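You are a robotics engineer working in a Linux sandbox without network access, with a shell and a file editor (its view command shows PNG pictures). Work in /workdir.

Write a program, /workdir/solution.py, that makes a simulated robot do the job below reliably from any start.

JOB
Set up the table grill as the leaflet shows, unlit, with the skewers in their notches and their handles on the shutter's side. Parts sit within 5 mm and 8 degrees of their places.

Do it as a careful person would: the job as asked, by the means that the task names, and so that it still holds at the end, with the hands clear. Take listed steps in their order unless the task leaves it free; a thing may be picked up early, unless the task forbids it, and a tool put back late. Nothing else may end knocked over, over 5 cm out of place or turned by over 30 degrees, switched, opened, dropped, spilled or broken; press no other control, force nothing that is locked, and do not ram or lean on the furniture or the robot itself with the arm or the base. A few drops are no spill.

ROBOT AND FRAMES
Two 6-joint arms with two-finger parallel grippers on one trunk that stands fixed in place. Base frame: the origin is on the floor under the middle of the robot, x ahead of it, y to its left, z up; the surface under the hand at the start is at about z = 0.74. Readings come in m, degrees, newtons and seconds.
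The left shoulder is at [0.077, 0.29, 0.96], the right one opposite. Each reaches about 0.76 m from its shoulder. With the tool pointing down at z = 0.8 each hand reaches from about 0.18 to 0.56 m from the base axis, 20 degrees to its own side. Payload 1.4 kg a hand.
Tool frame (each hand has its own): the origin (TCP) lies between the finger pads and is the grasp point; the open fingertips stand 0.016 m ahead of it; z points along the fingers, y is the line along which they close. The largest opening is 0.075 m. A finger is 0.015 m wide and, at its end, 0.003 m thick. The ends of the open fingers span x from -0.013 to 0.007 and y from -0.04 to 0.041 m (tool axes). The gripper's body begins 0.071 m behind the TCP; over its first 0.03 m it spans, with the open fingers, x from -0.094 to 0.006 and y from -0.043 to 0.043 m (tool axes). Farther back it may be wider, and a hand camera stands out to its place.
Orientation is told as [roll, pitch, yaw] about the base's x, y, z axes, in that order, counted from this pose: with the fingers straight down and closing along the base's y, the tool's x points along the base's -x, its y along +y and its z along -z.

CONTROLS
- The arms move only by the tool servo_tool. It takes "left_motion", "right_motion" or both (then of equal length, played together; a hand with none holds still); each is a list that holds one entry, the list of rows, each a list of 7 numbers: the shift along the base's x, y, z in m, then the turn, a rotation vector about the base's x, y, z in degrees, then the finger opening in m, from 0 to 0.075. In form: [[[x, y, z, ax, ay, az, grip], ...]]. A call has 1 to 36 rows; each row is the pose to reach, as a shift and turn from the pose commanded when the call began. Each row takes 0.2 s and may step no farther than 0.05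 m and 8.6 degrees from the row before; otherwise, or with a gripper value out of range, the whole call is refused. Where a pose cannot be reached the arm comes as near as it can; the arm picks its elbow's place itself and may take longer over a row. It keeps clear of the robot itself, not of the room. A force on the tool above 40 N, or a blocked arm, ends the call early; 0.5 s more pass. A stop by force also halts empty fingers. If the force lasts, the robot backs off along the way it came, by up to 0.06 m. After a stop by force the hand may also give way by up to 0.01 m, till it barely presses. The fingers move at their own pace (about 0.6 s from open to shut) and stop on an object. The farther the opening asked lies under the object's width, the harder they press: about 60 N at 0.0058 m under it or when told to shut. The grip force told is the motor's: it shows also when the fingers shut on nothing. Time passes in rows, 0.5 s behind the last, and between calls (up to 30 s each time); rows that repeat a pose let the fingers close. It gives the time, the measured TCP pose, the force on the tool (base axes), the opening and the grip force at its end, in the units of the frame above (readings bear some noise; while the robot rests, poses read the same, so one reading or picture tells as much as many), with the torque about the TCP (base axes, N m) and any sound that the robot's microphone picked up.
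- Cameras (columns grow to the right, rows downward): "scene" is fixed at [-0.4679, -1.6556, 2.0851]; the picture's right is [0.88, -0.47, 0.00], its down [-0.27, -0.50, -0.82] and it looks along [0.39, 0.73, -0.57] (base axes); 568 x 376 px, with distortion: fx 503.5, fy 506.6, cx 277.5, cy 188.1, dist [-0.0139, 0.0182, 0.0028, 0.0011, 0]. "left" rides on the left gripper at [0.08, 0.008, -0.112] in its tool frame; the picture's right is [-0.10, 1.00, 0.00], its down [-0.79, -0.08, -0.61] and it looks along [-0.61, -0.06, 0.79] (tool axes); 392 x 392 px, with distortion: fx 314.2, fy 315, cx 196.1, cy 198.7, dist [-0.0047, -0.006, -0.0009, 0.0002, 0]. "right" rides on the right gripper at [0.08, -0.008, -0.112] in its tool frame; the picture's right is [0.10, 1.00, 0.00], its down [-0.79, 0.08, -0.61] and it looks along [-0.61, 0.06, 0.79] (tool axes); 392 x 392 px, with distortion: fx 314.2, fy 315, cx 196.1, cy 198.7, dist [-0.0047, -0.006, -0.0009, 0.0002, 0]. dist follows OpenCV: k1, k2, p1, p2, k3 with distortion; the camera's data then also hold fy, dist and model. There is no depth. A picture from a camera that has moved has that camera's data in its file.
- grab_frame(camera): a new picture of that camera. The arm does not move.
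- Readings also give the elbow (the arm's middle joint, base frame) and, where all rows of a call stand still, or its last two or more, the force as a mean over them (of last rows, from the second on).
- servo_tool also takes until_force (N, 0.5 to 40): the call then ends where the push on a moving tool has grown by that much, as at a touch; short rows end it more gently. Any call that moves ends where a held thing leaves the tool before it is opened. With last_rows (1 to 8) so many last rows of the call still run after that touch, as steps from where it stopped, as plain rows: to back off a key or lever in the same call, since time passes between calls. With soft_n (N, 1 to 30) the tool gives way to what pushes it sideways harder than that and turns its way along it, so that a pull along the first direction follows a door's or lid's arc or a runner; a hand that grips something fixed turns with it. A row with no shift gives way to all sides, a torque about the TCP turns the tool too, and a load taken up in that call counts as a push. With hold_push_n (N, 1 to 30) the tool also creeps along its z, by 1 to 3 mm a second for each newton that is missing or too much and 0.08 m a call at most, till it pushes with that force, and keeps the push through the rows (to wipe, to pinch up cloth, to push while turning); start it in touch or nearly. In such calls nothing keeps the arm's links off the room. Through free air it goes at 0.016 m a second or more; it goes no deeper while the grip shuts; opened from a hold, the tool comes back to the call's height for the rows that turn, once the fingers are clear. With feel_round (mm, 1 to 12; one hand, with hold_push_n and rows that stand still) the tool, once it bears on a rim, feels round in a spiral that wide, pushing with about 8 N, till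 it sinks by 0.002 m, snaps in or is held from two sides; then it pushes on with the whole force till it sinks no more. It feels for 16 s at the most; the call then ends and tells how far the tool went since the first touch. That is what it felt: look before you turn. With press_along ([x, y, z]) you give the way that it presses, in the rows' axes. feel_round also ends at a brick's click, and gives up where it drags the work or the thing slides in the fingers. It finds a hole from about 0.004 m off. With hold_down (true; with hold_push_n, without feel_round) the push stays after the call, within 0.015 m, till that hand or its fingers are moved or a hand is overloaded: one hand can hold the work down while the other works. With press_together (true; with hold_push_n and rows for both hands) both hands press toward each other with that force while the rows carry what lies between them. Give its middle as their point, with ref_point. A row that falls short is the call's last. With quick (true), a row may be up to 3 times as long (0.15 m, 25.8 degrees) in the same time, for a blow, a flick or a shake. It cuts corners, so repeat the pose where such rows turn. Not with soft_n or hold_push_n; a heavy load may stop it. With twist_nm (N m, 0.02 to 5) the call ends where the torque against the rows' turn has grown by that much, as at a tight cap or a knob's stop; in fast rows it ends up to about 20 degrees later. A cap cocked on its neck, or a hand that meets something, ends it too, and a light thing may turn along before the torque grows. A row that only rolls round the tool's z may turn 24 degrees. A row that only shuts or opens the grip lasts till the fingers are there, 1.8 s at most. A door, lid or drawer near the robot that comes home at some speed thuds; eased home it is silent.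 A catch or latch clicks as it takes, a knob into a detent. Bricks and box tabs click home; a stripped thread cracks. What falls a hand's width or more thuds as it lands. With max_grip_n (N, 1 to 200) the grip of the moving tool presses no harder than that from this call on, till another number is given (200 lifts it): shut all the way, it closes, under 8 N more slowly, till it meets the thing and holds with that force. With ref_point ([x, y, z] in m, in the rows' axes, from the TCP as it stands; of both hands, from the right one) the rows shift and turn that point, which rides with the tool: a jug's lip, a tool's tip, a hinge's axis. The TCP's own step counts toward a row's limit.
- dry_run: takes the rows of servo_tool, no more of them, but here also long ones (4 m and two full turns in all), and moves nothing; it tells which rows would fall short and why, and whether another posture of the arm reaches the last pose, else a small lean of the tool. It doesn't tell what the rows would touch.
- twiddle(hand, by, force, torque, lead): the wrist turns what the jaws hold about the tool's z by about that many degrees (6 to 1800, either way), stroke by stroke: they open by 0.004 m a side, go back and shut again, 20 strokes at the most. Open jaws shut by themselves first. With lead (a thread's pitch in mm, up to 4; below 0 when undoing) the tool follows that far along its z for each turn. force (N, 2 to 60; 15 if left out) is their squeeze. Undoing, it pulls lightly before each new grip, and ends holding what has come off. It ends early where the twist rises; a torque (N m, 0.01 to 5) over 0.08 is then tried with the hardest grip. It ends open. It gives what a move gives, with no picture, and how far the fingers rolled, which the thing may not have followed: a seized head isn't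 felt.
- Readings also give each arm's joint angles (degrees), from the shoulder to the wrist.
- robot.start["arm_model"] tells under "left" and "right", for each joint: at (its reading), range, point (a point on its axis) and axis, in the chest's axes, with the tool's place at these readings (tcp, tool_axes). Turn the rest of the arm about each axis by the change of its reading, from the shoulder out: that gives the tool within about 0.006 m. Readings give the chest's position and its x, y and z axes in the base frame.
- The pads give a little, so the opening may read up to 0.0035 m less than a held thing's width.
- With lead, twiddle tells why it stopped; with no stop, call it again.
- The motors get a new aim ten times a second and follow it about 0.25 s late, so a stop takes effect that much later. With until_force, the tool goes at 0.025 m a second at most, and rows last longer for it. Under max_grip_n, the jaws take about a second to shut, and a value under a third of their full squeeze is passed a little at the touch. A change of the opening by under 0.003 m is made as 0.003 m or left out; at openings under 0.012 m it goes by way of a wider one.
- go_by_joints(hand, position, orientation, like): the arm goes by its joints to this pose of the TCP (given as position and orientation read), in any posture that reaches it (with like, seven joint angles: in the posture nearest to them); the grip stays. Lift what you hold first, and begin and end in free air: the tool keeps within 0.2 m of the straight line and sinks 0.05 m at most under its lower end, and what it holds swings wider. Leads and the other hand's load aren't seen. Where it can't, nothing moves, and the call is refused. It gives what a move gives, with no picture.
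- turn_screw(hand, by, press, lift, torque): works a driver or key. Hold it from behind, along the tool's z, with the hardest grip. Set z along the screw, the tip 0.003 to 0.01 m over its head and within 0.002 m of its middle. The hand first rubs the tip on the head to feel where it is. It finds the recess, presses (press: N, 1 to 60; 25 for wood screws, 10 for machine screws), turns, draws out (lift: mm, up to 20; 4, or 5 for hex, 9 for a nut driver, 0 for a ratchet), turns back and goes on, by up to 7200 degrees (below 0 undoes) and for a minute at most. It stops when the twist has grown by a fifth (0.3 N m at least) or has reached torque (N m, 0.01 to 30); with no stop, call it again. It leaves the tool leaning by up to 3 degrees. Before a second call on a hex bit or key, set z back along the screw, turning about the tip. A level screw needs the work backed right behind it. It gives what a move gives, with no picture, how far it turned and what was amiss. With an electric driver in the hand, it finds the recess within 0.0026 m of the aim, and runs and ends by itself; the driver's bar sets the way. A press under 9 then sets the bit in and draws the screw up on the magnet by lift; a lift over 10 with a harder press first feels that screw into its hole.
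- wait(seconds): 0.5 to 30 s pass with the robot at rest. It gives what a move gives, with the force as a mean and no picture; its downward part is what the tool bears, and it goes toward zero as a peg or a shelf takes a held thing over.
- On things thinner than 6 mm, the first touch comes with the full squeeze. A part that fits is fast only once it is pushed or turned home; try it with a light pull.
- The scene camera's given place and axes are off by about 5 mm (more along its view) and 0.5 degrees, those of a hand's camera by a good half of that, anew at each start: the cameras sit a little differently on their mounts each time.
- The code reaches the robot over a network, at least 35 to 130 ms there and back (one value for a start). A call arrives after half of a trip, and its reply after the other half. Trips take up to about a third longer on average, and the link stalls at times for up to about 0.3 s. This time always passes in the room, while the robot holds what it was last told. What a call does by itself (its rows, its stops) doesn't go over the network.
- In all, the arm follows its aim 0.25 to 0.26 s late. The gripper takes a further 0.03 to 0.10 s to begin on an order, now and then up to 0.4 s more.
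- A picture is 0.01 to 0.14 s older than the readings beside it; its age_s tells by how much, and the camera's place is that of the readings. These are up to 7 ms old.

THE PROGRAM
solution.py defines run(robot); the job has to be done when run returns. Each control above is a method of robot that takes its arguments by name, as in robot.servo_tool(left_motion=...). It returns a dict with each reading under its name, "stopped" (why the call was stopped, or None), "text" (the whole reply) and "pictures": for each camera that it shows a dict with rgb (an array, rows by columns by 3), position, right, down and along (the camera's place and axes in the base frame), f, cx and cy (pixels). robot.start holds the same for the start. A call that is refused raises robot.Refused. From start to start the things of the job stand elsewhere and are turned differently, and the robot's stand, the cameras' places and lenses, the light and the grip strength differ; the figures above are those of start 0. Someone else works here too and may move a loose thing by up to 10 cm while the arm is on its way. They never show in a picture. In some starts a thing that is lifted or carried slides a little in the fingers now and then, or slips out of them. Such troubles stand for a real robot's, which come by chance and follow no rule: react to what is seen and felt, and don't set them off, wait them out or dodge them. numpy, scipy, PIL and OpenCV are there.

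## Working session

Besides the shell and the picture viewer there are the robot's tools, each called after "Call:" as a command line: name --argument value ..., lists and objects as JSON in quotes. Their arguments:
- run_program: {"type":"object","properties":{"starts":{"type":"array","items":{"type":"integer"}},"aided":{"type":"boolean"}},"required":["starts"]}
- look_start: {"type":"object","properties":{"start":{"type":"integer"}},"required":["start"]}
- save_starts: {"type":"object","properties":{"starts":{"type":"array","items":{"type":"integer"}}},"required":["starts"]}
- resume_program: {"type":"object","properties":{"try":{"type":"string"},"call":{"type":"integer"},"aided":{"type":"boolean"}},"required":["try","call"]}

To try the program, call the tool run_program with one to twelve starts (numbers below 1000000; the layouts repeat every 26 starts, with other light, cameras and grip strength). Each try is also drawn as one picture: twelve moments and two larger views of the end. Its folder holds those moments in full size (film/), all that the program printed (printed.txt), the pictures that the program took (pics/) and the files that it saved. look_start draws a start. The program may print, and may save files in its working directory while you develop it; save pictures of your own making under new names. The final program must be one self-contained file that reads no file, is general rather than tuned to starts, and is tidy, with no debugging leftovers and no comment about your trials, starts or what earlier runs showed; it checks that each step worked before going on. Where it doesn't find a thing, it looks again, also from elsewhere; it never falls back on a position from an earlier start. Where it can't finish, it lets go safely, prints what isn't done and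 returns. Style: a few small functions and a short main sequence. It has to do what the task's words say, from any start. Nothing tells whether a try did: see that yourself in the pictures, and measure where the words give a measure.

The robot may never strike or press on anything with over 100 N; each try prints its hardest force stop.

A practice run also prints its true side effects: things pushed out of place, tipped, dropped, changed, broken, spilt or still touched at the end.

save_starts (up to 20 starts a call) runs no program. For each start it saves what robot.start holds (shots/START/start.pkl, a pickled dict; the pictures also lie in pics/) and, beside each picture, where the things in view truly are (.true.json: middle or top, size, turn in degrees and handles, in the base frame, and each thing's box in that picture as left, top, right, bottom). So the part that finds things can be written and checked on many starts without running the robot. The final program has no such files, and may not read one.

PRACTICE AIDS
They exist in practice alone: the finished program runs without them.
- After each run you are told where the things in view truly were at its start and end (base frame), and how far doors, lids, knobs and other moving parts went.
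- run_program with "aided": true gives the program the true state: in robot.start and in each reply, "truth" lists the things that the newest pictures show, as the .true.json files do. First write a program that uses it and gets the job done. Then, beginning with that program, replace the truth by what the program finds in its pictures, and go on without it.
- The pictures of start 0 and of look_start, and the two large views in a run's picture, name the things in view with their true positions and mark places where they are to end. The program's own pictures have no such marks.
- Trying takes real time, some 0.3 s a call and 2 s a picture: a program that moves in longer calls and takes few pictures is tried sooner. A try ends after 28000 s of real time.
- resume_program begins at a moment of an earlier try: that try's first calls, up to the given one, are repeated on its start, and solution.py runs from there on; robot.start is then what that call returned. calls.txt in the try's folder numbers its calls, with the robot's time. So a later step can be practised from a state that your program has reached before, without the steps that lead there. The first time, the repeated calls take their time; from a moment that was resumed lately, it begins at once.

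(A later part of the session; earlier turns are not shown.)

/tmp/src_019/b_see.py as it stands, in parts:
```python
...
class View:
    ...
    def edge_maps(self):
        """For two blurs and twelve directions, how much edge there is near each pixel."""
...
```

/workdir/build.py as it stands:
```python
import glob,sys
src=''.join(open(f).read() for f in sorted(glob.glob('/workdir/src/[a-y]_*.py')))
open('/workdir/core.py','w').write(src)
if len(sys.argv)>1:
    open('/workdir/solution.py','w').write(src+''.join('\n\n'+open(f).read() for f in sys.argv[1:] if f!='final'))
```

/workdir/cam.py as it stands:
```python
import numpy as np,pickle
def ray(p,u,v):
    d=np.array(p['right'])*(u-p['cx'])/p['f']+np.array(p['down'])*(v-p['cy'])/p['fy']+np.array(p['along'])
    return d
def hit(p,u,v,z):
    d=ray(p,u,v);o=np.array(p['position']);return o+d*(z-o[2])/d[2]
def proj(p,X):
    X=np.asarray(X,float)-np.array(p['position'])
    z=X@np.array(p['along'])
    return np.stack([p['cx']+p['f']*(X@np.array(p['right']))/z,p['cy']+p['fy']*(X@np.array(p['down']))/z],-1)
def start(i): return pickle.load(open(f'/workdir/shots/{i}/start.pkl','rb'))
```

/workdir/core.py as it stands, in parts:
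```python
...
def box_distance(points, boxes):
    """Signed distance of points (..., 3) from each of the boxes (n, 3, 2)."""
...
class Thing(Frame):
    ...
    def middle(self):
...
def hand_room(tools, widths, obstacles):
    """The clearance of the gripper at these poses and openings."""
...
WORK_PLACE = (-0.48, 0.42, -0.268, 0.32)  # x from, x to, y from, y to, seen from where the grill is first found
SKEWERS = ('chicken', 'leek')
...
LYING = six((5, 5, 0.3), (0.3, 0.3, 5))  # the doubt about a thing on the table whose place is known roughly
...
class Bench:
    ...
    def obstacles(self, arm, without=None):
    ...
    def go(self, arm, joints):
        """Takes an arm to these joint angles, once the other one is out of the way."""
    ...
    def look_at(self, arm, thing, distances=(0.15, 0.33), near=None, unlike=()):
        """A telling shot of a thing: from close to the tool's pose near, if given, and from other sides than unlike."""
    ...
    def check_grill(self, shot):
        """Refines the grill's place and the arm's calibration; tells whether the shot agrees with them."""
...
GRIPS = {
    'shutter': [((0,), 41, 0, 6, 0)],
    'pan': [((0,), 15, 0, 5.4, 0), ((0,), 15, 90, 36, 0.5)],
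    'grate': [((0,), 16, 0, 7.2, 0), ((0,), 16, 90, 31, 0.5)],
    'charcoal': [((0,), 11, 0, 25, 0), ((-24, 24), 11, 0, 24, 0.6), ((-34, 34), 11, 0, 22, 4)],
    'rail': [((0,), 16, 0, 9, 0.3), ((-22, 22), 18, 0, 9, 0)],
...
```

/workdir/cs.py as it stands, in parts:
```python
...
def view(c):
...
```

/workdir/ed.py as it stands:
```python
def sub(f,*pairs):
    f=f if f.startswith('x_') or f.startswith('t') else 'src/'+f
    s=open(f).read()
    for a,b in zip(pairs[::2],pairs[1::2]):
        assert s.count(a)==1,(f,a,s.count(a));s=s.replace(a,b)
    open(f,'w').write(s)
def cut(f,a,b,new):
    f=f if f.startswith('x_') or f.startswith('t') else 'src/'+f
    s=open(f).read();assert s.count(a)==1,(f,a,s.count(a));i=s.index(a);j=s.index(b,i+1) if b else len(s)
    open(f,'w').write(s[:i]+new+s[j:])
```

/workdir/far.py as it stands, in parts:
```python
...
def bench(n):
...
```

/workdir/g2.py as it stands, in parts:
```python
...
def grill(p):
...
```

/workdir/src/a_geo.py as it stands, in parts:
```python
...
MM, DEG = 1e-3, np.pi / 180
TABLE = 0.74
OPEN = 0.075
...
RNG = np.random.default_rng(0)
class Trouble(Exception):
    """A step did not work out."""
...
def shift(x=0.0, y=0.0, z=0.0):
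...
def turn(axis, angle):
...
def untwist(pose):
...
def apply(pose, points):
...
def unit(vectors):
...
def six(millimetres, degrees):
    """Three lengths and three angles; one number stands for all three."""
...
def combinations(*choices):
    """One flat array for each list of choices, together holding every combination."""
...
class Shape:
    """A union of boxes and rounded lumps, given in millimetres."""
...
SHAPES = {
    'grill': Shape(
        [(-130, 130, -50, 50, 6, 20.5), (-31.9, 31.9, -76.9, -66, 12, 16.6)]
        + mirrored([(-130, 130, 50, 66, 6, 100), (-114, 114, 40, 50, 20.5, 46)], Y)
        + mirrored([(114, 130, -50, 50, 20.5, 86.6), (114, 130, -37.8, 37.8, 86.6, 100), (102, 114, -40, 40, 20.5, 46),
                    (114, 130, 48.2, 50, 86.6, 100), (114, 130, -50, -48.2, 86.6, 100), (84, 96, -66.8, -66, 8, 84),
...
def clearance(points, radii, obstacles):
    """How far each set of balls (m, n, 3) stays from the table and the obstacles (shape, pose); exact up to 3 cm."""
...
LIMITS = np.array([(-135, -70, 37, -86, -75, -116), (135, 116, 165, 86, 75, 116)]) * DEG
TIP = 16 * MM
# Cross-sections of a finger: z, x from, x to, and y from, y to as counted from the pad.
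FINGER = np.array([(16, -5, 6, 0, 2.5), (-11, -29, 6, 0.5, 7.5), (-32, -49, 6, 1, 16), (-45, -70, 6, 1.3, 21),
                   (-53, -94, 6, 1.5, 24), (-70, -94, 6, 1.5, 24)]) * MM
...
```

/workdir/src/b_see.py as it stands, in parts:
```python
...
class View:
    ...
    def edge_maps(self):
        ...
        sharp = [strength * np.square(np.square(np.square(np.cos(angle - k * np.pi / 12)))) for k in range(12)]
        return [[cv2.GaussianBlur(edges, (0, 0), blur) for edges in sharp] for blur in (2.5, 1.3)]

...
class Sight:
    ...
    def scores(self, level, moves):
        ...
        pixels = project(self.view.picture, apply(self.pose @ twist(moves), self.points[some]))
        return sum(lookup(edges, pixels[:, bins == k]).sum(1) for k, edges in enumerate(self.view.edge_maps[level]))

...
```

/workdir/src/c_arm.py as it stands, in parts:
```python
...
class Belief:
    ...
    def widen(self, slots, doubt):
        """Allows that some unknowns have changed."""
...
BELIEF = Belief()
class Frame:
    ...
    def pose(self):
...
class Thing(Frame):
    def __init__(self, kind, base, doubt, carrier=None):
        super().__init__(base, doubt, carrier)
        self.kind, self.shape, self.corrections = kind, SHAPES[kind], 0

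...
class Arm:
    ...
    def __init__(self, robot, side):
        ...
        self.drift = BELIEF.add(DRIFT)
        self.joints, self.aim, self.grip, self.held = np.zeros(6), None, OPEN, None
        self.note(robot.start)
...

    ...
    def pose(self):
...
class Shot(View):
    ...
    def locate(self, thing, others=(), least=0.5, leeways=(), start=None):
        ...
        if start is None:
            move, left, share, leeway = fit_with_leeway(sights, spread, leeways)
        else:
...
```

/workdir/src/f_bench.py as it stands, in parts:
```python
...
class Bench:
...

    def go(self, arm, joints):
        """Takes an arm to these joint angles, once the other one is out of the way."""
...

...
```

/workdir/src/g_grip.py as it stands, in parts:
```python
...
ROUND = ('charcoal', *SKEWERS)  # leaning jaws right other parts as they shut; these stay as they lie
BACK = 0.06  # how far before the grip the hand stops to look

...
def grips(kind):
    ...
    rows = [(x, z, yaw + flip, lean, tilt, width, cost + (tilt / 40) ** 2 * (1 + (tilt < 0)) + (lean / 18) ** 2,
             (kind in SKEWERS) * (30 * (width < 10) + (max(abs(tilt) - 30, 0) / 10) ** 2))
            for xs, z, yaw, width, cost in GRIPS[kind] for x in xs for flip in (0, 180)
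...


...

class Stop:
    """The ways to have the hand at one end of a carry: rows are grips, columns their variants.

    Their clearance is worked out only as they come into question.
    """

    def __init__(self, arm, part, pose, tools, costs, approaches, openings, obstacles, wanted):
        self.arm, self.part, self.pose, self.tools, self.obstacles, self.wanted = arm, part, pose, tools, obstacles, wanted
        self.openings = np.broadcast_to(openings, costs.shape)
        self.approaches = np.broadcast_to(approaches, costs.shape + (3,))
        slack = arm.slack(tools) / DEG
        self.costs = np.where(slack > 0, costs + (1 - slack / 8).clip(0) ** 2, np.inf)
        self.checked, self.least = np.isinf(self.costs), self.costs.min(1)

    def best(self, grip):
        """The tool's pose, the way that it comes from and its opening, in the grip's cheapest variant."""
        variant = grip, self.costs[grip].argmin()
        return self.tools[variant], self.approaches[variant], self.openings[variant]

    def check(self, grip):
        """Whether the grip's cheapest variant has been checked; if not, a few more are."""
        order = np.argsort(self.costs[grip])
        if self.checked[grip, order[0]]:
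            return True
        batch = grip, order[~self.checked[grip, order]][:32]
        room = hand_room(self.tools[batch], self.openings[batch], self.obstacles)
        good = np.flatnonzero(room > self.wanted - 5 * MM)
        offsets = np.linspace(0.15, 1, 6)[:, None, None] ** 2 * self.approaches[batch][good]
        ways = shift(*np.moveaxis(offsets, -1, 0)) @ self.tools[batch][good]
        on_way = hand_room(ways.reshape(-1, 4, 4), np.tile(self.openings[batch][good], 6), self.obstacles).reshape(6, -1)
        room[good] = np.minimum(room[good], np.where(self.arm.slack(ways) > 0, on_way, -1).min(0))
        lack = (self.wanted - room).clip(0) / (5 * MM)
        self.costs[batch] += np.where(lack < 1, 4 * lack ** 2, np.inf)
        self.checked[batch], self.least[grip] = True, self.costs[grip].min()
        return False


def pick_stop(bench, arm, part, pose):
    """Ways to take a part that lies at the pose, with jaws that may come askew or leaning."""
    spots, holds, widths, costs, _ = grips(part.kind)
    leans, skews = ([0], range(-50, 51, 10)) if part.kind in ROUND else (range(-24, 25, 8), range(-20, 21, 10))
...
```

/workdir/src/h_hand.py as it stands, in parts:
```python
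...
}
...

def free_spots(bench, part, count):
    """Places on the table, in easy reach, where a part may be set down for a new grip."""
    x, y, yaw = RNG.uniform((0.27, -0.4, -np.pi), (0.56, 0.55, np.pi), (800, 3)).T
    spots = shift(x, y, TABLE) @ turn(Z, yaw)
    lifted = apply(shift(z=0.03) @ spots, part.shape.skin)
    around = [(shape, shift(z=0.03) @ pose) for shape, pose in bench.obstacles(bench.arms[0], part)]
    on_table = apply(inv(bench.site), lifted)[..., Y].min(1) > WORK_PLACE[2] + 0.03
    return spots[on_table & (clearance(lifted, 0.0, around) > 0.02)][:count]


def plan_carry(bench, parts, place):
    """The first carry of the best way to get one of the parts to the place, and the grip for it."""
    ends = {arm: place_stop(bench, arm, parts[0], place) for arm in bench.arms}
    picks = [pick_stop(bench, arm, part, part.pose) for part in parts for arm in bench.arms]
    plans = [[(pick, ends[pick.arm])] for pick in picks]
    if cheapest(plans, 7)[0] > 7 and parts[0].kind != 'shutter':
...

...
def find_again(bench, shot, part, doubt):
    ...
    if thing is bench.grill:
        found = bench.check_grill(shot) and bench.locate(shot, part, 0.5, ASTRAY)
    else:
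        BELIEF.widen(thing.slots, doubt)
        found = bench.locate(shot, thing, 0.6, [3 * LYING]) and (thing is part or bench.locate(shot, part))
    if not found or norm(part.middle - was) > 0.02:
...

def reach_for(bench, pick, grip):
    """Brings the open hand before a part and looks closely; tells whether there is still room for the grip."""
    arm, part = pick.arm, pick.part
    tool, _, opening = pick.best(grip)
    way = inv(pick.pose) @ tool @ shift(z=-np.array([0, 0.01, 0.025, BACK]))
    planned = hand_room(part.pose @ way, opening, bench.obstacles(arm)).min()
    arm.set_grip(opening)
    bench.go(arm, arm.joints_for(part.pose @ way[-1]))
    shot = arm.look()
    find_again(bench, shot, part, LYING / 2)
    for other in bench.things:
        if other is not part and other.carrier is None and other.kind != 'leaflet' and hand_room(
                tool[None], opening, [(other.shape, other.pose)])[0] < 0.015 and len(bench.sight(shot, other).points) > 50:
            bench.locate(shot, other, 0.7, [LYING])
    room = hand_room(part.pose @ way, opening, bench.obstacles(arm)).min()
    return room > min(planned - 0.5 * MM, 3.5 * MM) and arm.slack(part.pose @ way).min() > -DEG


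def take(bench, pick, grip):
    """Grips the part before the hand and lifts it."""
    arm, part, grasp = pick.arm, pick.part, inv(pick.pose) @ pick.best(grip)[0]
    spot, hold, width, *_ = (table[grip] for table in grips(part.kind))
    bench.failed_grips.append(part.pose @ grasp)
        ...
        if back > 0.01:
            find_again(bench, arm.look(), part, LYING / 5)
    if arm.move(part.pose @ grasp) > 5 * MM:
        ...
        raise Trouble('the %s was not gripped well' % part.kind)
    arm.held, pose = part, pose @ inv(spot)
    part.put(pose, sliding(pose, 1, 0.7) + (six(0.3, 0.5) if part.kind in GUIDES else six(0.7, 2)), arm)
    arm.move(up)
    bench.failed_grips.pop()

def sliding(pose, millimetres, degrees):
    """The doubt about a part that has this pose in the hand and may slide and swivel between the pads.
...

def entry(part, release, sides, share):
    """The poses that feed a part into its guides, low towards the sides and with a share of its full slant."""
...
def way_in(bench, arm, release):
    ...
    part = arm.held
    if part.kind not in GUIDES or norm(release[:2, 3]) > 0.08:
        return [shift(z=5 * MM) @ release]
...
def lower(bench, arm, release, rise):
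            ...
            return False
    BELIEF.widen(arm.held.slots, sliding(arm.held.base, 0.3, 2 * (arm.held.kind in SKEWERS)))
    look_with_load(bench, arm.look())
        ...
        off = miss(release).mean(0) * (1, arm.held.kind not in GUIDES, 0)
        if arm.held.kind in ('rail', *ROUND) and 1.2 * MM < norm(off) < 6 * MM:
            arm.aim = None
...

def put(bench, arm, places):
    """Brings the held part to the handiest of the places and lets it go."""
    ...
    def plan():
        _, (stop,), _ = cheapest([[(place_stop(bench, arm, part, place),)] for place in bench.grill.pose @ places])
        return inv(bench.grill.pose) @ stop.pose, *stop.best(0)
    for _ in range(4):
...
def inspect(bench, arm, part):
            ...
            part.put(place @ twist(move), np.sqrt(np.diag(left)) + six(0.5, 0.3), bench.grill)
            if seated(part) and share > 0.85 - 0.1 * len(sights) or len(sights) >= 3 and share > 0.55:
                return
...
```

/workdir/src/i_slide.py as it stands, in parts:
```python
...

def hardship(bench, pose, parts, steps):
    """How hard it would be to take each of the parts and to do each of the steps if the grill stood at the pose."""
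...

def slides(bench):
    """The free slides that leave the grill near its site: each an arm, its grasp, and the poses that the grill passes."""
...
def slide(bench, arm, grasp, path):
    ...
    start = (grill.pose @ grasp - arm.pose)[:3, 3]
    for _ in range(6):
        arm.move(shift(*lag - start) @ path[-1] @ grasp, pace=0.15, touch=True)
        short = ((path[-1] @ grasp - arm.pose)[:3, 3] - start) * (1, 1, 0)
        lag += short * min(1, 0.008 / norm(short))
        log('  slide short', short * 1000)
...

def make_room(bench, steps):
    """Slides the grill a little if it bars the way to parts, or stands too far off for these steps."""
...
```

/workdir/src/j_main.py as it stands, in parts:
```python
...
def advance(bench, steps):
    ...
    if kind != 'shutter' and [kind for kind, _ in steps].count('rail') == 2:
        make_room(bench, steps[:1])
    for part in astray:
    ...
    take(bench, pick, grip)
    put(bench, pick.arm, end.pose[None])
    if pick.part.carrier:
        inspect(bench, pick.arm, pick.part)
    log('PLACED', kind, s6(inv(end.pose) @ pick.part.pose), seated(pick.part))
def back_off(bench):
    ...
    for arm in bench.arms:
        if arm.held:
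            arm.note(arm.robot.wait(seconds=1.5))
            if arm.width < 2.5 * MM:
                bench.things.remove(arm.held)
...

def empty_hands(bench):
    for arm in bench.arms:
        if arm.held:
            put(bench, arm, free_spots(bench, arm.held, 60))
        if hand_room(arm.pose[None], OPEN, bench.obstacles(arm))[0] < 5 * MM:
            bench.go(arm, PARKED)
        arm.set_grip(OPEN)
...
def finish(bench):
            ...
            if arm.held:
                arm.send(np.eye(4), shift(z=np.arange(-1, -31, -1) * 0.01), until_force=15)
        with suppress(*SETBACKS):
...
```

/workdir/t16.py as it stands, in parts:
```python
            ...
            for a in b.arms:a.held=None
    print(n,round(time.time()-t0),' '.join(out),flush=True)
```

```bash
cd /workdir; export OMP_NUM_THREADS=1; cp -r src /tmp/src_022; cat > /tmp/e4.py <<'EOF'
from ed import *
cut('g_grip.py','class Stop:',None,'''class Stop:
    """The ways to have the hand at one end of a carry; in the table of their costs, rows are grips and columns variants.

    For rows and columns, ways gives the tool's poses, where it comes from, its openings and further costs.
    Reach and clearance are checked only for the ways that come into question.
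    """

    def __init__(self, arm, part, pose, costs, ways, obstacles, wanted):
        self.arm, self.part, self.pose, self.ways, self.obstacles, self.wanted = arm, part, pose, ways, obstacles, wanted
        self.costs, self.checked, self.least = np.float32(costs), np.zeros(costs.shape, bool), costs.min(1)

    def best(self, grip):
        """The tool's pose, where it comes from and its opening, in the grip's cheapest variant."""
        return [values[0] for values in self.ways([grip], [self.costs[grip].argmin()])[:3]]

    def check(self, totals):
        """Whether the best way has been checked, given each grip's cost for the whole carry; if not, more ways are."""
        if self.checked[totals.argmin(), self.costs[totals.argmin()].argmin()]:
            return True
        ranks = np.where(self.checked, np.inf, self.costs + np.float32(totals - self.least)[:, None]).ravel()
        count = min(48 + self.checked.sum() // 3, 1500, np.sum(~self.checked))
        batch = np.unravel_index(np.argpartition(ranks, count - 1)[:count], self.costs.shape)
        tools, approaches, openings, costs = self.ways(*batch)
        slack, room = self.arm.slack(tools) / DEG, np.full(count, self.wanted)
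        for share in np.linspace(0, 1, 8) ** 2:
            good = np.flatnonzero((slack > 0) & (room > self.wanted - 5 * MM))
            poses = shift(*share * approaches[good].T) @ tools[good]
            room[good] = np.minimum(room[good], hand_room(poses, openings[good], self.obstacles) - (self.arm.slack(poses) < 0))
        lack = (self.wanted - room) / (5 * MM)
        self.costs[batch] += np.where((slack > 0) & (lack < 1), costs + (1 - slack / 8).clip(0) ** 2 + 4 * lack ** 2, NEVER)
        self.checked[batch], self.least = True, self.costs.min(1)
        return False


def pick_stop(bench, arm, part, pose):
    """Ways to take a part that lies at the pose, with jaws that may come askew or leaning."""
    spots, holds, widths, costs, _ = grips(part.kind)
    leans, skews = ([0], range(-50, 51, 10)) if part.kind in ROUND else (range(-24, 25, 8), range(-20, 21, 10))
    lean, skew, spare = combinations(leans, skews, (8, 16))
    slants, failed = turn(Z, skew * DEG) @ turn(X, lean * DEG), inv(np.reshape(bench.failed_grips, (-1, 1, 4, 4)))

    def ways(rows, columns):
        tools = pose @ spots[rows] @ slants[columns] @ holds[rows]
        openings = (widths[rows] / np.cos(skew * DEG)[columns] + (spare + 0.4 * abs(skew))[columns] * MM).clip(0, OPEN)
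        downward = np.stack(np.broadcast_arrays(5.5 * MM, openings / 2 + 2.5 * MM, TIP), -1) * abs(tools[:, Z, :3])
        rise = pose[Z, 3] + 4 * MM - tools[:, Z, 3] + downward.sum(-1)  # keeps the tips off the table
        rise = rise.clip(0, np.minimum(widths[rows] / 5, 5 * MM))
        tools = shift(z=rise) @ tools
        alike = sum(np.exp(-norm(untwist(back @ tools) / six(25, 20), axis=-1) ** 2) for back in failed)
        return tools, -BACK * tools[:, :3, Z], openings, (rise / (4 * MM)) ** 2 + 2 * alike
    costs = costs[:, None] + (lean / 12) ** 2 + (skew / 12) ** 2 + 0.3 * (spare < 16)
    return Stop(arm, part, pose, costs, ways, bench.obstacles(arm, part) + [(Shape(part.shape.cores / MM), pose)], 5.5 * MM)


def place_stop(bench, arm, part, place):
    """Ways to bring a part to a place: as it is held, or else in each of its grips."""
    if part is arm.held:
        holds, widths, extra = (inv(part.pose) @ arm.pose)[None], np.array([arm.width + 1.5 * MM]), np.zeros(1)
    else:
        spots, holds, widths, _, extra = grips(part.kind)
        holds, extra = spots @ holds, extra * (place[Z, 3] > TABLE + 0.01)
    poses, costs = releases(part.kind)
    if part.kind not in SKEWERS:
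        poses, costs = np.vstack([poses, poses @ turn(Z, np.pi)]), np.r_[costs, costs]
    poses, spare = place @ np.vstack([poses, poses]), np.repeat((4, 10), len(poses)) * MM
    slant = {'shutter': 1, 'charcoal': 0.5}.get(part.kind, 0)
    rises = (slant * poses[:, :3, Z] + (0, 0, 1 - slant)) * np.maximum(TABLE + 0.115 - poses[:, Z, 3], 0.03)[:, None]

    def ways(rows, columns):
        return poses[columns] @ holds[rows], rises[columns], widths[rows] + spare[columns], 0
    return Stop(arm, part, place, extra[:, None] + np.r_[costs + 0.4, costs], ways, bench.obstacles(arm, part), 4 * MM)


def cheapest(plans, limit=NEVER):
    """The cheapest plan's cost, its first carry and the grip for that. A plan is a list of carries, a carry of stops."""
    while True:
        totals = [[sum(stop.least for stop in carry) for carry in plan] for plan in plans]
        costs = [sum(map(np.min, total)) + 4 * (len(total) - 1) for total in totals]
        best = np.argmin(costs)
        if costs[best] >= NEVER == limit:
            raise Trouble('no way to handle the %s' % plans[0][0][0].part.kind)
        if costs[best] >= limit:
            return np.inf, None, None
        if all([stop.check(total) for carry, total in zip(plans[best], totals[best]) for stop in carry]):
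            return costs[best], plans[best][0], totals[best][0].argmin()
''')
sub('g_grip.py',"BACK = 0.06 ","NEVER = 50  # the cost of what is not to be tried\nBACK = 0.06 ",
"(kind in SKEWERS) * (30 * (width < 10) + (max(abs(tilt) - 30, 0) / 10) ** 2))","(kind in SKEWERS) * (30 * (width < 10) + (max(abs(tilt) - 25, 0) / 10) ** 2 + (lean / 15) ** 2))")
sub('b_see.py',"return [[cv2.GaussianBlur(edges, (0, 0), blur) for edges in sharp] for blur in (2.5, 1.3)]","return [[np.uint8(cv2.GaussianBlur(edges, (0, 0), blur) * 630) for edges in sharp] for blur in (2.5, 1.3)]",
"for k, edges in enumerate(self.view.edge_maps[level]))","for k, edges in enumerate(self.view.edge_maps[level]))")
sub('c_arm.py',"fit_with_leeway(sights, spread, leeways)","fit_with_leeway(sights, spread, leeways if len(sights[0].points) > 20 else ())",
"self.aim, self.grip, self.held = np.zeros(6), None, OPEN, None","self.aim, self.grip, self.held = np.zeros(6), None, OPEN, None")
sub('c_arm.py',"self.kind, self.shape, self.corrections = kind, SHAPES[kind], 0","self.kind, self.shape, self.corrections, self.origin = kind, SHAPES[kind], 0, base")
cut('h_hand.py','def free_spots(','def plan_carry','''def free_spots(bench, part, count):
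    """Places in easy reach where a part may be set down for a new grip: on the table or, the pan, across the grill."""
    x, y, yaw = RNG.uniform((*WORK_PLACE[::2], -np.pi), (*WORK_PLACE[1::2], np.pi), (4000, 3)).T
    spots = bench.site @ shift(x, y) @ turn(Z, yaw)
    reach = np.min([norm(spots[:, :2, 3] - arm.foot.base[:2, 3], axis=1) for arm in bench.arms], 0)
    spots = spots[(reach < 0.54) & (spots[:, X, 3] > 0.26)]
    points = apply(shift(z=0.03) @ spots, part.shape.skin)
    room = clearance(points, 0.0, [(shape, shift(z=0.03) @ pose) for shape, pose in bench.obstacles(bench.arms[0], part)])
    room *= apply(inv(bench.site), points)[..., Y].min(1) > WORK_PLACE[2] + 0.03
    order = np.argsort(-room.clip(0, 0.022), kind='stable')
    rim = bench.grill.pose @ shift(np.array((-0.06, 0, 0.06)), 0, 0.1) @ turn(Z, 90 * DEG)
    return np.vstack([rim[:3 * (part.kind == 'pan')], spots[order[room[order] > 0.01]]])[:count]


''')
sub('h_hand.py',"    if part.kind not in GUIDES or norm(release[:2, 3]) > 0.08:","    if part.kind not in GUIDES or norm(release[:2, 3]) > 0.08 or release[Z, 3] > (GUIDES[part.kind][0] + 20) * MM:")
cut('h_hand.py','def reach_for(','def take(','''def reach_for(bench, pick, grip):
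    """Brings the open hand before a part and looks closely; tells whether there is still room for the grip."""
    arm, part, doubt = pick.arm, pick.part, LYING / 2
    tool, _, opening = pick.best(grip)
    way = inv(pick.pose) @ tool @ shift(z=-np.array([0, 0.01, 0.025, BACK]))
    planned = hand_room(part.pose @ way, opening, bench.obstacles(arm)).min()
    if (tool[:3, :3] @ SIGHT_LINE)[Z] > -0.6:  # so flat a view tells little of the part's distance
        find_again(bench, bench.look_at(arm, part), part, doubt)
        doubt = LYING / 8
    arm.set_grip(opening)
    bench.go(arm, arm.joints_for(part.pose @ way[-1]))
    shot = arm.look()
    find_again(bench, shot, part, doubt)
    for other in bench.things:
        if other is not part and other.carrier is None and other.kind != 'leaflet' and hand_room(
                tool[None], opening, [(other.shape, other.pose)])[0] < 0.015 and len(bench.sight(shot, other).points) > 50:
            bench.locate(shot, other, 0.7, [LYING])
    room = hand_room(part.pose @ way, opening, bench.obstacles(arm)).min()
    return room > min(planned - 0.5 * MM, 3.5 * MM) and arm.slack(part.pose @ way).min() > -DEG


''')
sub('h_hand.py',"find_again(bench, arm.look(), part, LYING / 5)","find_again(bench, arm.look(), part, LYING / 8)",
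"""    arm.held, pose = part, pose @ inv(spot)
    part.put(pose, sliding(pose, 1, 0.7) + (six(0.3, 0.5) if part.kind in GUIDES else six(0.7, 2)), arm)
""","""    arm.held, part.origin = part, part.pose
    part.put(pose @ inv(spot), six(0.3, 0.5) if part.kind in GUIDES else six(0.6, 1.5), arm)
    BELIEF.widen(part.slots, sliding(part, 1.5, 1.2))
""")
cut('h_hand.py','def sliding(','def entry','''def sliding(part, millimetres, degrees):
    """The doubt about a held part that may slide and swivel between the pads; a round one may also roll and slew.

    Its distance from the camera gets little of it: the camera can hardly tell that.
    """
    across, depth = part.base[Y, :3] ** 2, (SIGHT_LINE @ part.base[:3, :3]) ** 2
    return six((1.1 - across - depth) * millimetres, np.maximum(across, 0.5 * (part.kind in ROUND)) * degrees)


def look_with_load(bench, shot):
    """Finds how the held part lies between the pads, and where the grill is."""
    part = shot.arm.held
    bench.locate(shot, part, 0.5, [sliding(part, 3.5, 4), sliding(part, 7, 12)])
    if not bench.check_grill(shot):
        raise Trouble('the grill is not where it was')


''')
sub('h_hand.py',"sliding(arm.held.base, 0.3, 2 * (arm.held.kind in SKEWERS))","sliding(arm.held, 0.3, 2 * (arm.held.kind in SKEWERS))",
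"        if arm.held.kind in ('rail', *ROUND) and 1.2 * MM < norm(off) < 6 * MM:","        if arm.held.kind in ('rail', *ROUND) and 1.2 * MM < norm(off) < 6 * MM > miss(release)[:, Z].max():",
"def put(bench, arm, places):","def put(bench, arm, places, limit=NEVER):",
"        _, (stop,), _ = cheapest([[(place_stop(bench, arm, part, place),)] for place in bench.grill.pose @ places])\n",
"""        cost, (stop,), _ = cheapest([[(place_stop(bench, arm, part, place),)] for place in bench.grill.pose @ places])
        if cost > limit:
            raise Trouble('the %s lies awkwardly in the hand' % part.kind)
""",
"            if seated(part) and share > 0.85 - 0.1 * len(sights) or len(sights) >= 3 and share > 0.55:",
"            if len(sights) > (part.kind in ROUND) and seated(part) and share > 0.85 - 0.1 * len(sights) or (\n                    len(sights) >= 3 and share > 0.55):",
"        found = bench.check_grill(shot) and bench.locate(shot, part, 0.5, ASTRAY)","        found = bench.check_grill(shot) and bench.locate(shot, part, 0.5, ASTRAY * (part.kind != 'charcoal'))")
sub('a_geo.py',"TIP = 16 * MM\n","TIP = 16 * MM\nSIGHT_LINE = unit(np.array([-0.08, 0, 0.123]))  # from the camera to the pads, in the tool's frame\n")
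sub('j_main.py',"""    put(bench, pick.arm, end.pose[None])
    if pick.part.carrier:
""","""    put(bench, pick.arm, end.pose[None], end.least[grip] + 9)
    if seated(pick.part):
""","put(bench, arm, free_spots(bench, arm.held, 60))","put(bench, arm, np.vstack([free_spots(bench, arm.held, 60), arm.held.origin[None]]))",
"""            if arm.held:
                arm.send(""","""            if arm.held:
                bench.go(arm, arm.joints_for(shift(z=0.04) @ arm.held.origin @ inv(arm.held.pose) @ arm.pose))
                arm.send(""","shift(z=np.arange(-1, -31, -1) * 0.01)","shift(z=np.arange(-1, -11, -1) * 5 * MM)")
sub('i_slide.py',"    for _ in range(6):\n","    for _ in range(7):\n","min(1, 0.008 / norm(short))","min(1, 0.011 / norm(short))")
EOF
PYTHONPATH=. python /tmp/e4.py; python build.py; /usr/bin/time -f "%MkB" timeout 550 python t16.py 0 5 > /tmp/a.txt 2>&1 & /usr/bin/time -f "%MkB" timeout 550 python t16.py 8 13 > /tmp/b.txt 2>&1; wait; cat /tmp/a.txt /tmp/b.txt | cut -c1-400
```

```text
bash: line 420: /usr/bin/time: No such file or directory
bash: line 420: /usr/bin/time: No such file or directory
```

```bash
cd /workdir; export OMP_NUM_THREADS=1; cat > /tmp/e5.py <<'EOF'
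from ed import *
sub('h_hand.py',"bench.locate(shot, part, 0.5, ASTRAY * (part.kind != 'charcoal'))","bench.locate(shot, part)")
sub('j_main.py',"""    empty_hands(bench)
    bench.find_things()
""","""    empty_hands(bench)
    for part in [part for part in bench.things if part.carrier is bench.grill and not seated(part)]:
        with suppress(Trouble):
            inspect(bench, bench.nearest_arm(part), part)
    bench.find_things()
""")
sub('f_bench.py',"    def go(self, arm, joints):","""    def nearest_arm(self, thing):
        return min(self.arms, key=lambda arm: norm(thing.middle - arm.foot.base[:3, 3]))

    def go(self, arm, joints):""")
sub('t16.py',"    print(n,round(time.time()-t0),","    import resource;print(n,round(time.time()-t0),'%dMB'%(resource.getrusage(0).ru_maxrss/1000),")
EOF
PYTHONPATH=. python /tmp/e5.py; python build.py; timeout 550 python t16.py 0 5 > /tmp/a.txt 2>&1 & timeout 550 python t16.py 8 13 > /tmp/b.txt 2>&1; wait; cat /tmp/a.txt /tmp/b.txt | cut -c1-400
```

```text
0 65 314MB |1.7 shu l0.0 |0.3 pan r0.2 |1.1 gra r1.1 |0.1 gra r0.0 |2.7 cha l2.5 |1.5 cha r0.6 |3.2 cha r1.3 |7.8 cha r5.2 |0.8 rai l0.1 |0.2 rai l0.0 |0.6 chi l0.6 |0.0 lee l0.0 |2.1 chi l1.7 |0.4 lee l0.4 |3.0 chi l1.9
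5 82 374MB |1.7 shu l0.0 |5.3 pan r1.0 |0.3 pan l0.2 |0.2 gra l0.1 |1.5 gra r1.4 |1.6 cha l1.5 |4.7 cha r2.8 |4.6 cha l3.0 |10.8 cha l6.9 |0.3 rai l0.0 |0.2 rai l0.0 |0.0 chi l0.0 |0.1 lee l0.1 |0.1 chi l0.1 |6.4 lee l0.7 |1.7 lee r0.7 |0.3 chi l0.3
```

```bash
cd /workdir; export OMP_NUM_THREADS=1; tail -5 /tmp/fake/log.txt | cut -c1-150; timeout 300 python -m cProfile -o /tmp/prof t16.py 0 | cut -c1-30; python -c "
import pstats;p=pstats.Stats('/tmp/prof');p.sort_stats('cumtime').print_stats(32)" | tail -36 | cut -c1-130
```

```text
[828]   inspect chicken 1.00 (0.0 0.0 0.0|0.0 0.0 0.0)
[829]   go l [-32.374  46.518  51.838  68.397  15.396  62.594] miss [-0. -0.  0. -0. -0. -0.] 0.1s
[830]   inspect chicken 1.00 (0.0 0.0 0.0|0.0 0.0 0.0)
[830]   inspected chicken  err  
[830] PLACED chicken (0.0 0.0 0.0|0.0 0.0 0.0) True
0 76 318MB |1.7 shu l0.0 |0.3 

   ncalls  tottime  percall  cumtime  percall filename:lineno(function)
    552/1    0.035    0.000   76.600   76.600 {built-in method builtins.exec}
        1    0.002    0.002   76.600   76.600 t16.py:1(<module>)
       15    0.001    0.000   75.928    5.062 <string>:1533(advance)
      368    0.003    0.000   66.700    0.181 <string>:95(g)
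     9731   14.654    0.002   54.503    0.006 <string>:220(clearance)
     8091    0.384    0.000   47.078    0.006 <string>:694(hand_room)
       43    0.004    0.000   34.583    0.804 <string>:943(look_at)
       43    0.006    0.000   34.524    0.803 <string>:933(best_look)
       90    0.000    0.000   33.679    0.374 t16.py:30(cheapest)
       90    0.031    0.000   33.671    0.374 <string>:1185(cheapest)
      915    0.358    0.000   33.598    0.037 <string>:1127(check)
       73    0.002    0.000   32.394    0.444 <string>:926(go)
       78    0.017    0.000   32.152    0.412 <string>:710(route)
       15    0.001    0.000   29.889    1.993 <string>:1388(put)
       79    1.203    0.015   26.760    0.339 <string>:730(shortest_way)
     2167    0.036    0.000   26.718    0.012 <string>:700(arm_room)
       15    0.001    0.000   26.304    1.754 t16.py:33(plan_carry)
       15    0.001    0.000   26.302    1.753 <string>:1233(plan_carry)
     2046    0.052    0.000   25.527    0.012 <string>:717(free)
   377657    6.356    0.000   20.701    0.000 <string>:93(box_distance)
  1510628   11.244    0.000   11.244    0.000 <string>:95(<genexpr>)
   394056    7.441    0.000    8.047    0.000 <string>:66(apply)
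   295365    7.712    0.000    7.712    0.000 {method 'reduce' of 'numpy.ufunc' objects}
       15    0.000    0.000    7.333    0.489 <string>:69(inspect)
       15    0.001    0.000    7.332    0.489 <string>:1421(inspect)
        8    0.001    0.000    6.330    0.791 <string>:1509(make_room)
        8    0.000    0.000    6.322    0.790 <string>:1457(hardship)
       15    0.002    0.000    5.758    0.384 <string>:1264(reach_for)
   212636    0.120    0.000    5.110    0.000 {method 'min' of 'numpy.ndarray' objects}
       43    0.002    0.000    4.172    0.097 <string>:953(worth)
```

```bash
cd /workdir; export OMP_NUM_THREADS=1; awk '/ go / && $NF+0>1.5 || /cheapest/ && $NF+0>1.5' /tmp/fake/log.txt | cut -c1-120; timeout 200 python t16.py 13 | cut -c1-300; awk '/ go / && $NF+0>3 || /cheapest/ && $NF+0>2.5 || /PLACED|hardship|after/' /tmp/fake/log.txt | cut -c1-100; tail -3 /tmp/fake/log.txt
```

```text
[37]   go r [ 35.809  50.169  52.936  66.547 -16.73  -55.56 ] miss [ 0.  0.  0.  0.  0. -0.] 2.4s
[63]   go r [ 43.422  45.268  58.432  61.549  -8.873 -35.25 ] miss [ 0.  0. -0.  0.  0.  0.] 3.1s
[105]   cheapest 2.7 5.7s
[131]   cheapest 1.5 2.4s
[157]   cheapest 3.2 7.0s
[184]   cheapest inf 4.9s
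[270]   go l [-25.843  51.46   48.488  77.64    3.864 -25.339] miss [ 0. -0.  0. -0.  0.  0.] 1.7s
[295]   go l [-30.561  53.864  44.143  77.608  -3.719 -28.032] miss [ 0.  0. -0.  0.  0.  0.] 7.3s
13 132 264MB |1.7 shu l0.0 |2.7 pan r1.5 |2.4 gra l2.4 |1.7 gra r1.6 |4.4 cha l2.0 |5.0 cha r2.5 |6.9 cha l3.7 |7.3 cha r1.5 |4.2 rai l1.2 |1.3 rai l0.6 |0.5 chi l0.3 |1.8 lee l1.5 |1.4 chi l0.7 |4.6 lee l3.4 |17.2 chi l10.1 |0.5 chi r0.5
[25] PLACED shutter (-0.0 0.0 0.0|0.0 0.0 0.0) True
[25] hardship [0.]
[52] PLACED pan (0.0 0.0 0.0|0.0 0.0 180.0) True
[52] hardship [0. 0.]
[81] PLACED grate (-0.0 0.0 0.0|0.0 0.0 180.0) True
[81] hardship [0. 0.]
[110] PLACED grate (0.0 0.0 0.0|0.0 0.0 180.0) True
[110] hardship [0. 0. 0. 0.]
[110]   cheapest 4.4 8.1s
[136] PLACED charcoal (0.0 0.0 0.0|0.0 0.0 0.0) True
[136] hardship [0. 0. 0.]
[136]   cheapest 5.0 8.1s
[164] PLACED charcoal (0.0 0.0 0.0|0.0 0.0 0.0) True
[164]   cheapest 3.1 18.9s
[164] hardship [0. 0. 0.]
[164]   cheapest 6.9 12.4s
[192] PLACED charcoal (-0.0 0.0 0.0|0.0 0.0 180.0) True
[192]   cheapest 4.1 18.7s
[192] hardship [0. 0.]
[192]   cheapest inf 6.4s
[218] PLACED charcoal (0.0 0.0 0.0|0.0 0.0 0.0) True
[218] hardship [0. 0.]
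[243] PLACED rail (-0.0 0.0 0.0|0.0 0.0 0.0) True
[270] PLACED rail (0.0 0.0 0.0|0.0 0.0 0.0) True
[295] PLACED chicken (0.0 0.0 0.0|0.0 0.0 0.0) True
[322] PLACED leek (0.0 0.0 0.0|0.0 0.0 0.0) True
[349] PLACED chicken (0.0 0.0 0.0|0.0 0.0 0.0) True
[376] PLACED leek (0.0 0.0 0.0|0.0 0.0 0.0) True
[376]   cheapest 17.2 4.9s
[388]   go l [-39.29   49.298  57.177  77.198   2.424  56.623] miss [ 0.  0. -0.  0. -0.  0.] 6.2s
[397] PLACED chicken (0.0 0.0 0.0|0.0 0.0 0.0) False
[410]   go r [24.524 55.252 42.822 60.661  7.161 21.315] miss [0. 0. 0. 0. 0. 0.] 7.7s
[425] PLACED chicken (0.0 0.0 0.0|0.0 0.0 0.0) True
[425]   inspect chicken 1.00 (0.0 0.0 0.0|0.0 0.0 0.0)
[425]   inspected chicken  err  
[425] PLACED chicken (0.0 0.0 0.0|0.0 0.0 0.0) True
```

```bash
cd /workdir; export OMP_NUM_THREADS=1; cat > /tmp/e6.py <<'EOF'
from ed import *
cut('i_slide.py','def hardship(','def slides','''def hardship(bench, parts, pose):
    """How hard each of the parts would be to take if the grill stood at the pose and the other parts were gone."""
    trial = copy(bench)
    trial.grill, trial.things = SimpleNamespace(pose=pose), [thing for thing in bench.things if thing.kind not in GRIPS]
    costs = [cheapest([[(pick_stop(trial, arm, part, part.pose),)] for arm in bench.arms], 35)[0] for part in parts]
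    return np.clip(costs, 5, 35)


''')
cut('i_slide.py','def make_room(',None,'''def make_room(bench, kinds):
    """Slides the grill a little if it bars the way to parts of these kinds."""
    grill = bench.grill
    parts = [thing for thing in bench.things if thing.kind in kinds and not thing.carrier and box_distance(
        apply(inv(grill.pose), thing.middle[None]), grill.shape.bounds[None]) < 0.13]
    now = hardship(bench, parts, grill.pose)
    barred = [part for part, cost in zip(parts, now) if cost > 11 and hardship(bench, [part], shift(x=9))[0] < cost - 6]
    log('hardship', now, len(barred))
    for choice in sorted(slides(bench), key=lambda choice: hardship(bench, barred, choice[2][-1]).sum())[:3] if barred else ():
        then = hardship(bench, parts, choice[2][-1])
        log('  after', s6(inv(grill.pose) @ choice[2][-1]), then)
        if then.sum() < now.sum() - 5:
            return slide(bench, *choice)
''')
sub('j_main.py',"make_room(bench, steps[:1])","make_room(bench, ('rail', *ROUND) if kind in ('charcoal', 'rail') else [kind])")
EOF
PYTHONPATH=. python /tmp/e6.py; python build.py; timeout 550 python t16.py 8 9 > /tmp/a.txt 2>&1 & timeout 550 python t16.py 1 11 3 > /tmp/b.txt 2>&1; wait; cat /tmp/a.txt /tmp/b.txt | cut -c1-400
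```

```text
8 150 269MB |2.2 shu l0.2 |8.3 pan r2.2 |3.3 gra r2.6 |2.0 gra r1.9 |6.6 cha r4.3 |6.7 cha r2.8 |21.9 cha l8.9 |14.9 cha r2.0 |11.0 rai r1.3 |1.8 rai r0.8 |1.9 chi l1.5 |5.9 lee l4.6 |6.4 chi l0.0 |2.4 chi r1.4 |13.0 lee l6.7 |1.7 lee r0.7 |22.0 chi l14.1 |2.9 chi r1.4
9 70 374MB |1.7 shu l0.0 |1.1 pan r1.1 |1.3 gra r1.3 |0.1 gra r0.0 |3.0 cha r0.7 |1.8 cha r0.7 |3.2 cha l1.3 |7.7 cha r3.1 |0.9 rai r0.3 |0.4 rai r0.0 |0.3 chi l0.3 |1.1 lee l0.7 |3.6 chi l1.2 |15.3 lee l9.8 |0.2 lee r0.2 |11.0 chi l6.3 |0.1 chi r0.1
1 106 333MB |1.7 shu l0.0 |1.8 pan r1.1 |0.6 gra l0.6 |1.3 gra r1.3 |3.9 cha r1.9 |3.3 cha r2.0 |5.4 cha l4.7 |8.1 cha l7.3 |0.4 rai l0.0 |0.2 rai l0.0 |0.0 chi l0.0 |0.2 lee l0.2 |8.4 chi l3.5 |0.7 chi r0.5 |0.9 lee l0.9 |8.0 chi l3.6 |0.2 chi r0.2
11 122 364MB |1.7 shu l0.0 |1.8 pan r1.1 |0.6 gra l0.6 |1.3 gra r1.3 |1.6 cha l1.5 |3.6 cha r1.6 |5.7 cha r0.0 |1.7 cha l0.9 |18.5 cha r9.7 |3.2 cha l0.7 |0.8 rai l0.1 |0.2 rai l0.0 |0.0 chi l0.0 |4.4 lee l3.7 |0.1 chi l0.1 |6.5 lee l1.9 |0.5 lee r0.5 |1.2 chi l0.2
3 58 364MB |1.7 shu l0.0 |1.1 pan r1.1 |1.3 gra r1.3 |0.1 gra r0.0 |3.0 cha r0.7 |1.8 cha r0.7 |3.2 cha l1.3 |1.8 cha r0.8 |0.9 rai r0.3 |0.4 rai r0.0 |0.3 chi l0.3 |0.5 lee l0.5 |0.8 chi l0.5 |12.3 lee l7.5 |0.2 lee r0.2 |5.0 chi l3.7
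```

```bash
cd /workdir; ls; wc -l src/*.py; free -m
```

```text
build.py
cam.py
cases
ch.py
ch2.py
ch3.py
ch4.py
ch5.py
ch6.py
core.py
cs.py
drawlay.py
ds.py
e1.py
e2.py
e3.py
ed.py
en.py
f1.py
f2.py
far.py
far2.py
far3.py
far4.py
far5.py
g1.py
g2.pkl
g2.py
g3.pkl
g3.py
g4.pkl
g4.py
hl.py
hs.py
j1.py
j2.py
kin.py
l1.py
l2.py
l3.py
lay.py
layouts.pkl
lg.py
lib0.py
mklay.py
mv.py
ov.py
p1.py
p2.pkl
p2.py
pg.py
pics
plot.py
replay.py
rp.py
rpl.py
runs
sheet.py
shots
sk1.py
sk2.py
sk3.py
sk4.py
solution.py
src
start0
t1.py
t10.py
t11.py
t12.py
t13.py
t14.py
t15.py
t16.py
t16s.py
t2.py
t3.py
t4.py
t5.py
t6.py
t7.py
t8.py
t9.py
truth.py
u1.py
u2.py
u3.py
u4.py
u5.py
view
x_dbg.py
x_fric.py
x_main.py
x_survey.py
x_tow.py
  292 src/a_geo.py
  180 src/b_see.py
  217 src/c_arm.py
   91 src/d_plan.py
  101 src/e_find.py
  174 src/f_bench.py
  141 src/g_grip.py
  250 src/h_hand.py
   74 src/i_slide.py
   97 src/j_main.py
 1617 total
               total        used        free      shared  buff/cache   available
Mem:            3984         369        3433          13         413        3615
Swap:              0           0           0
```

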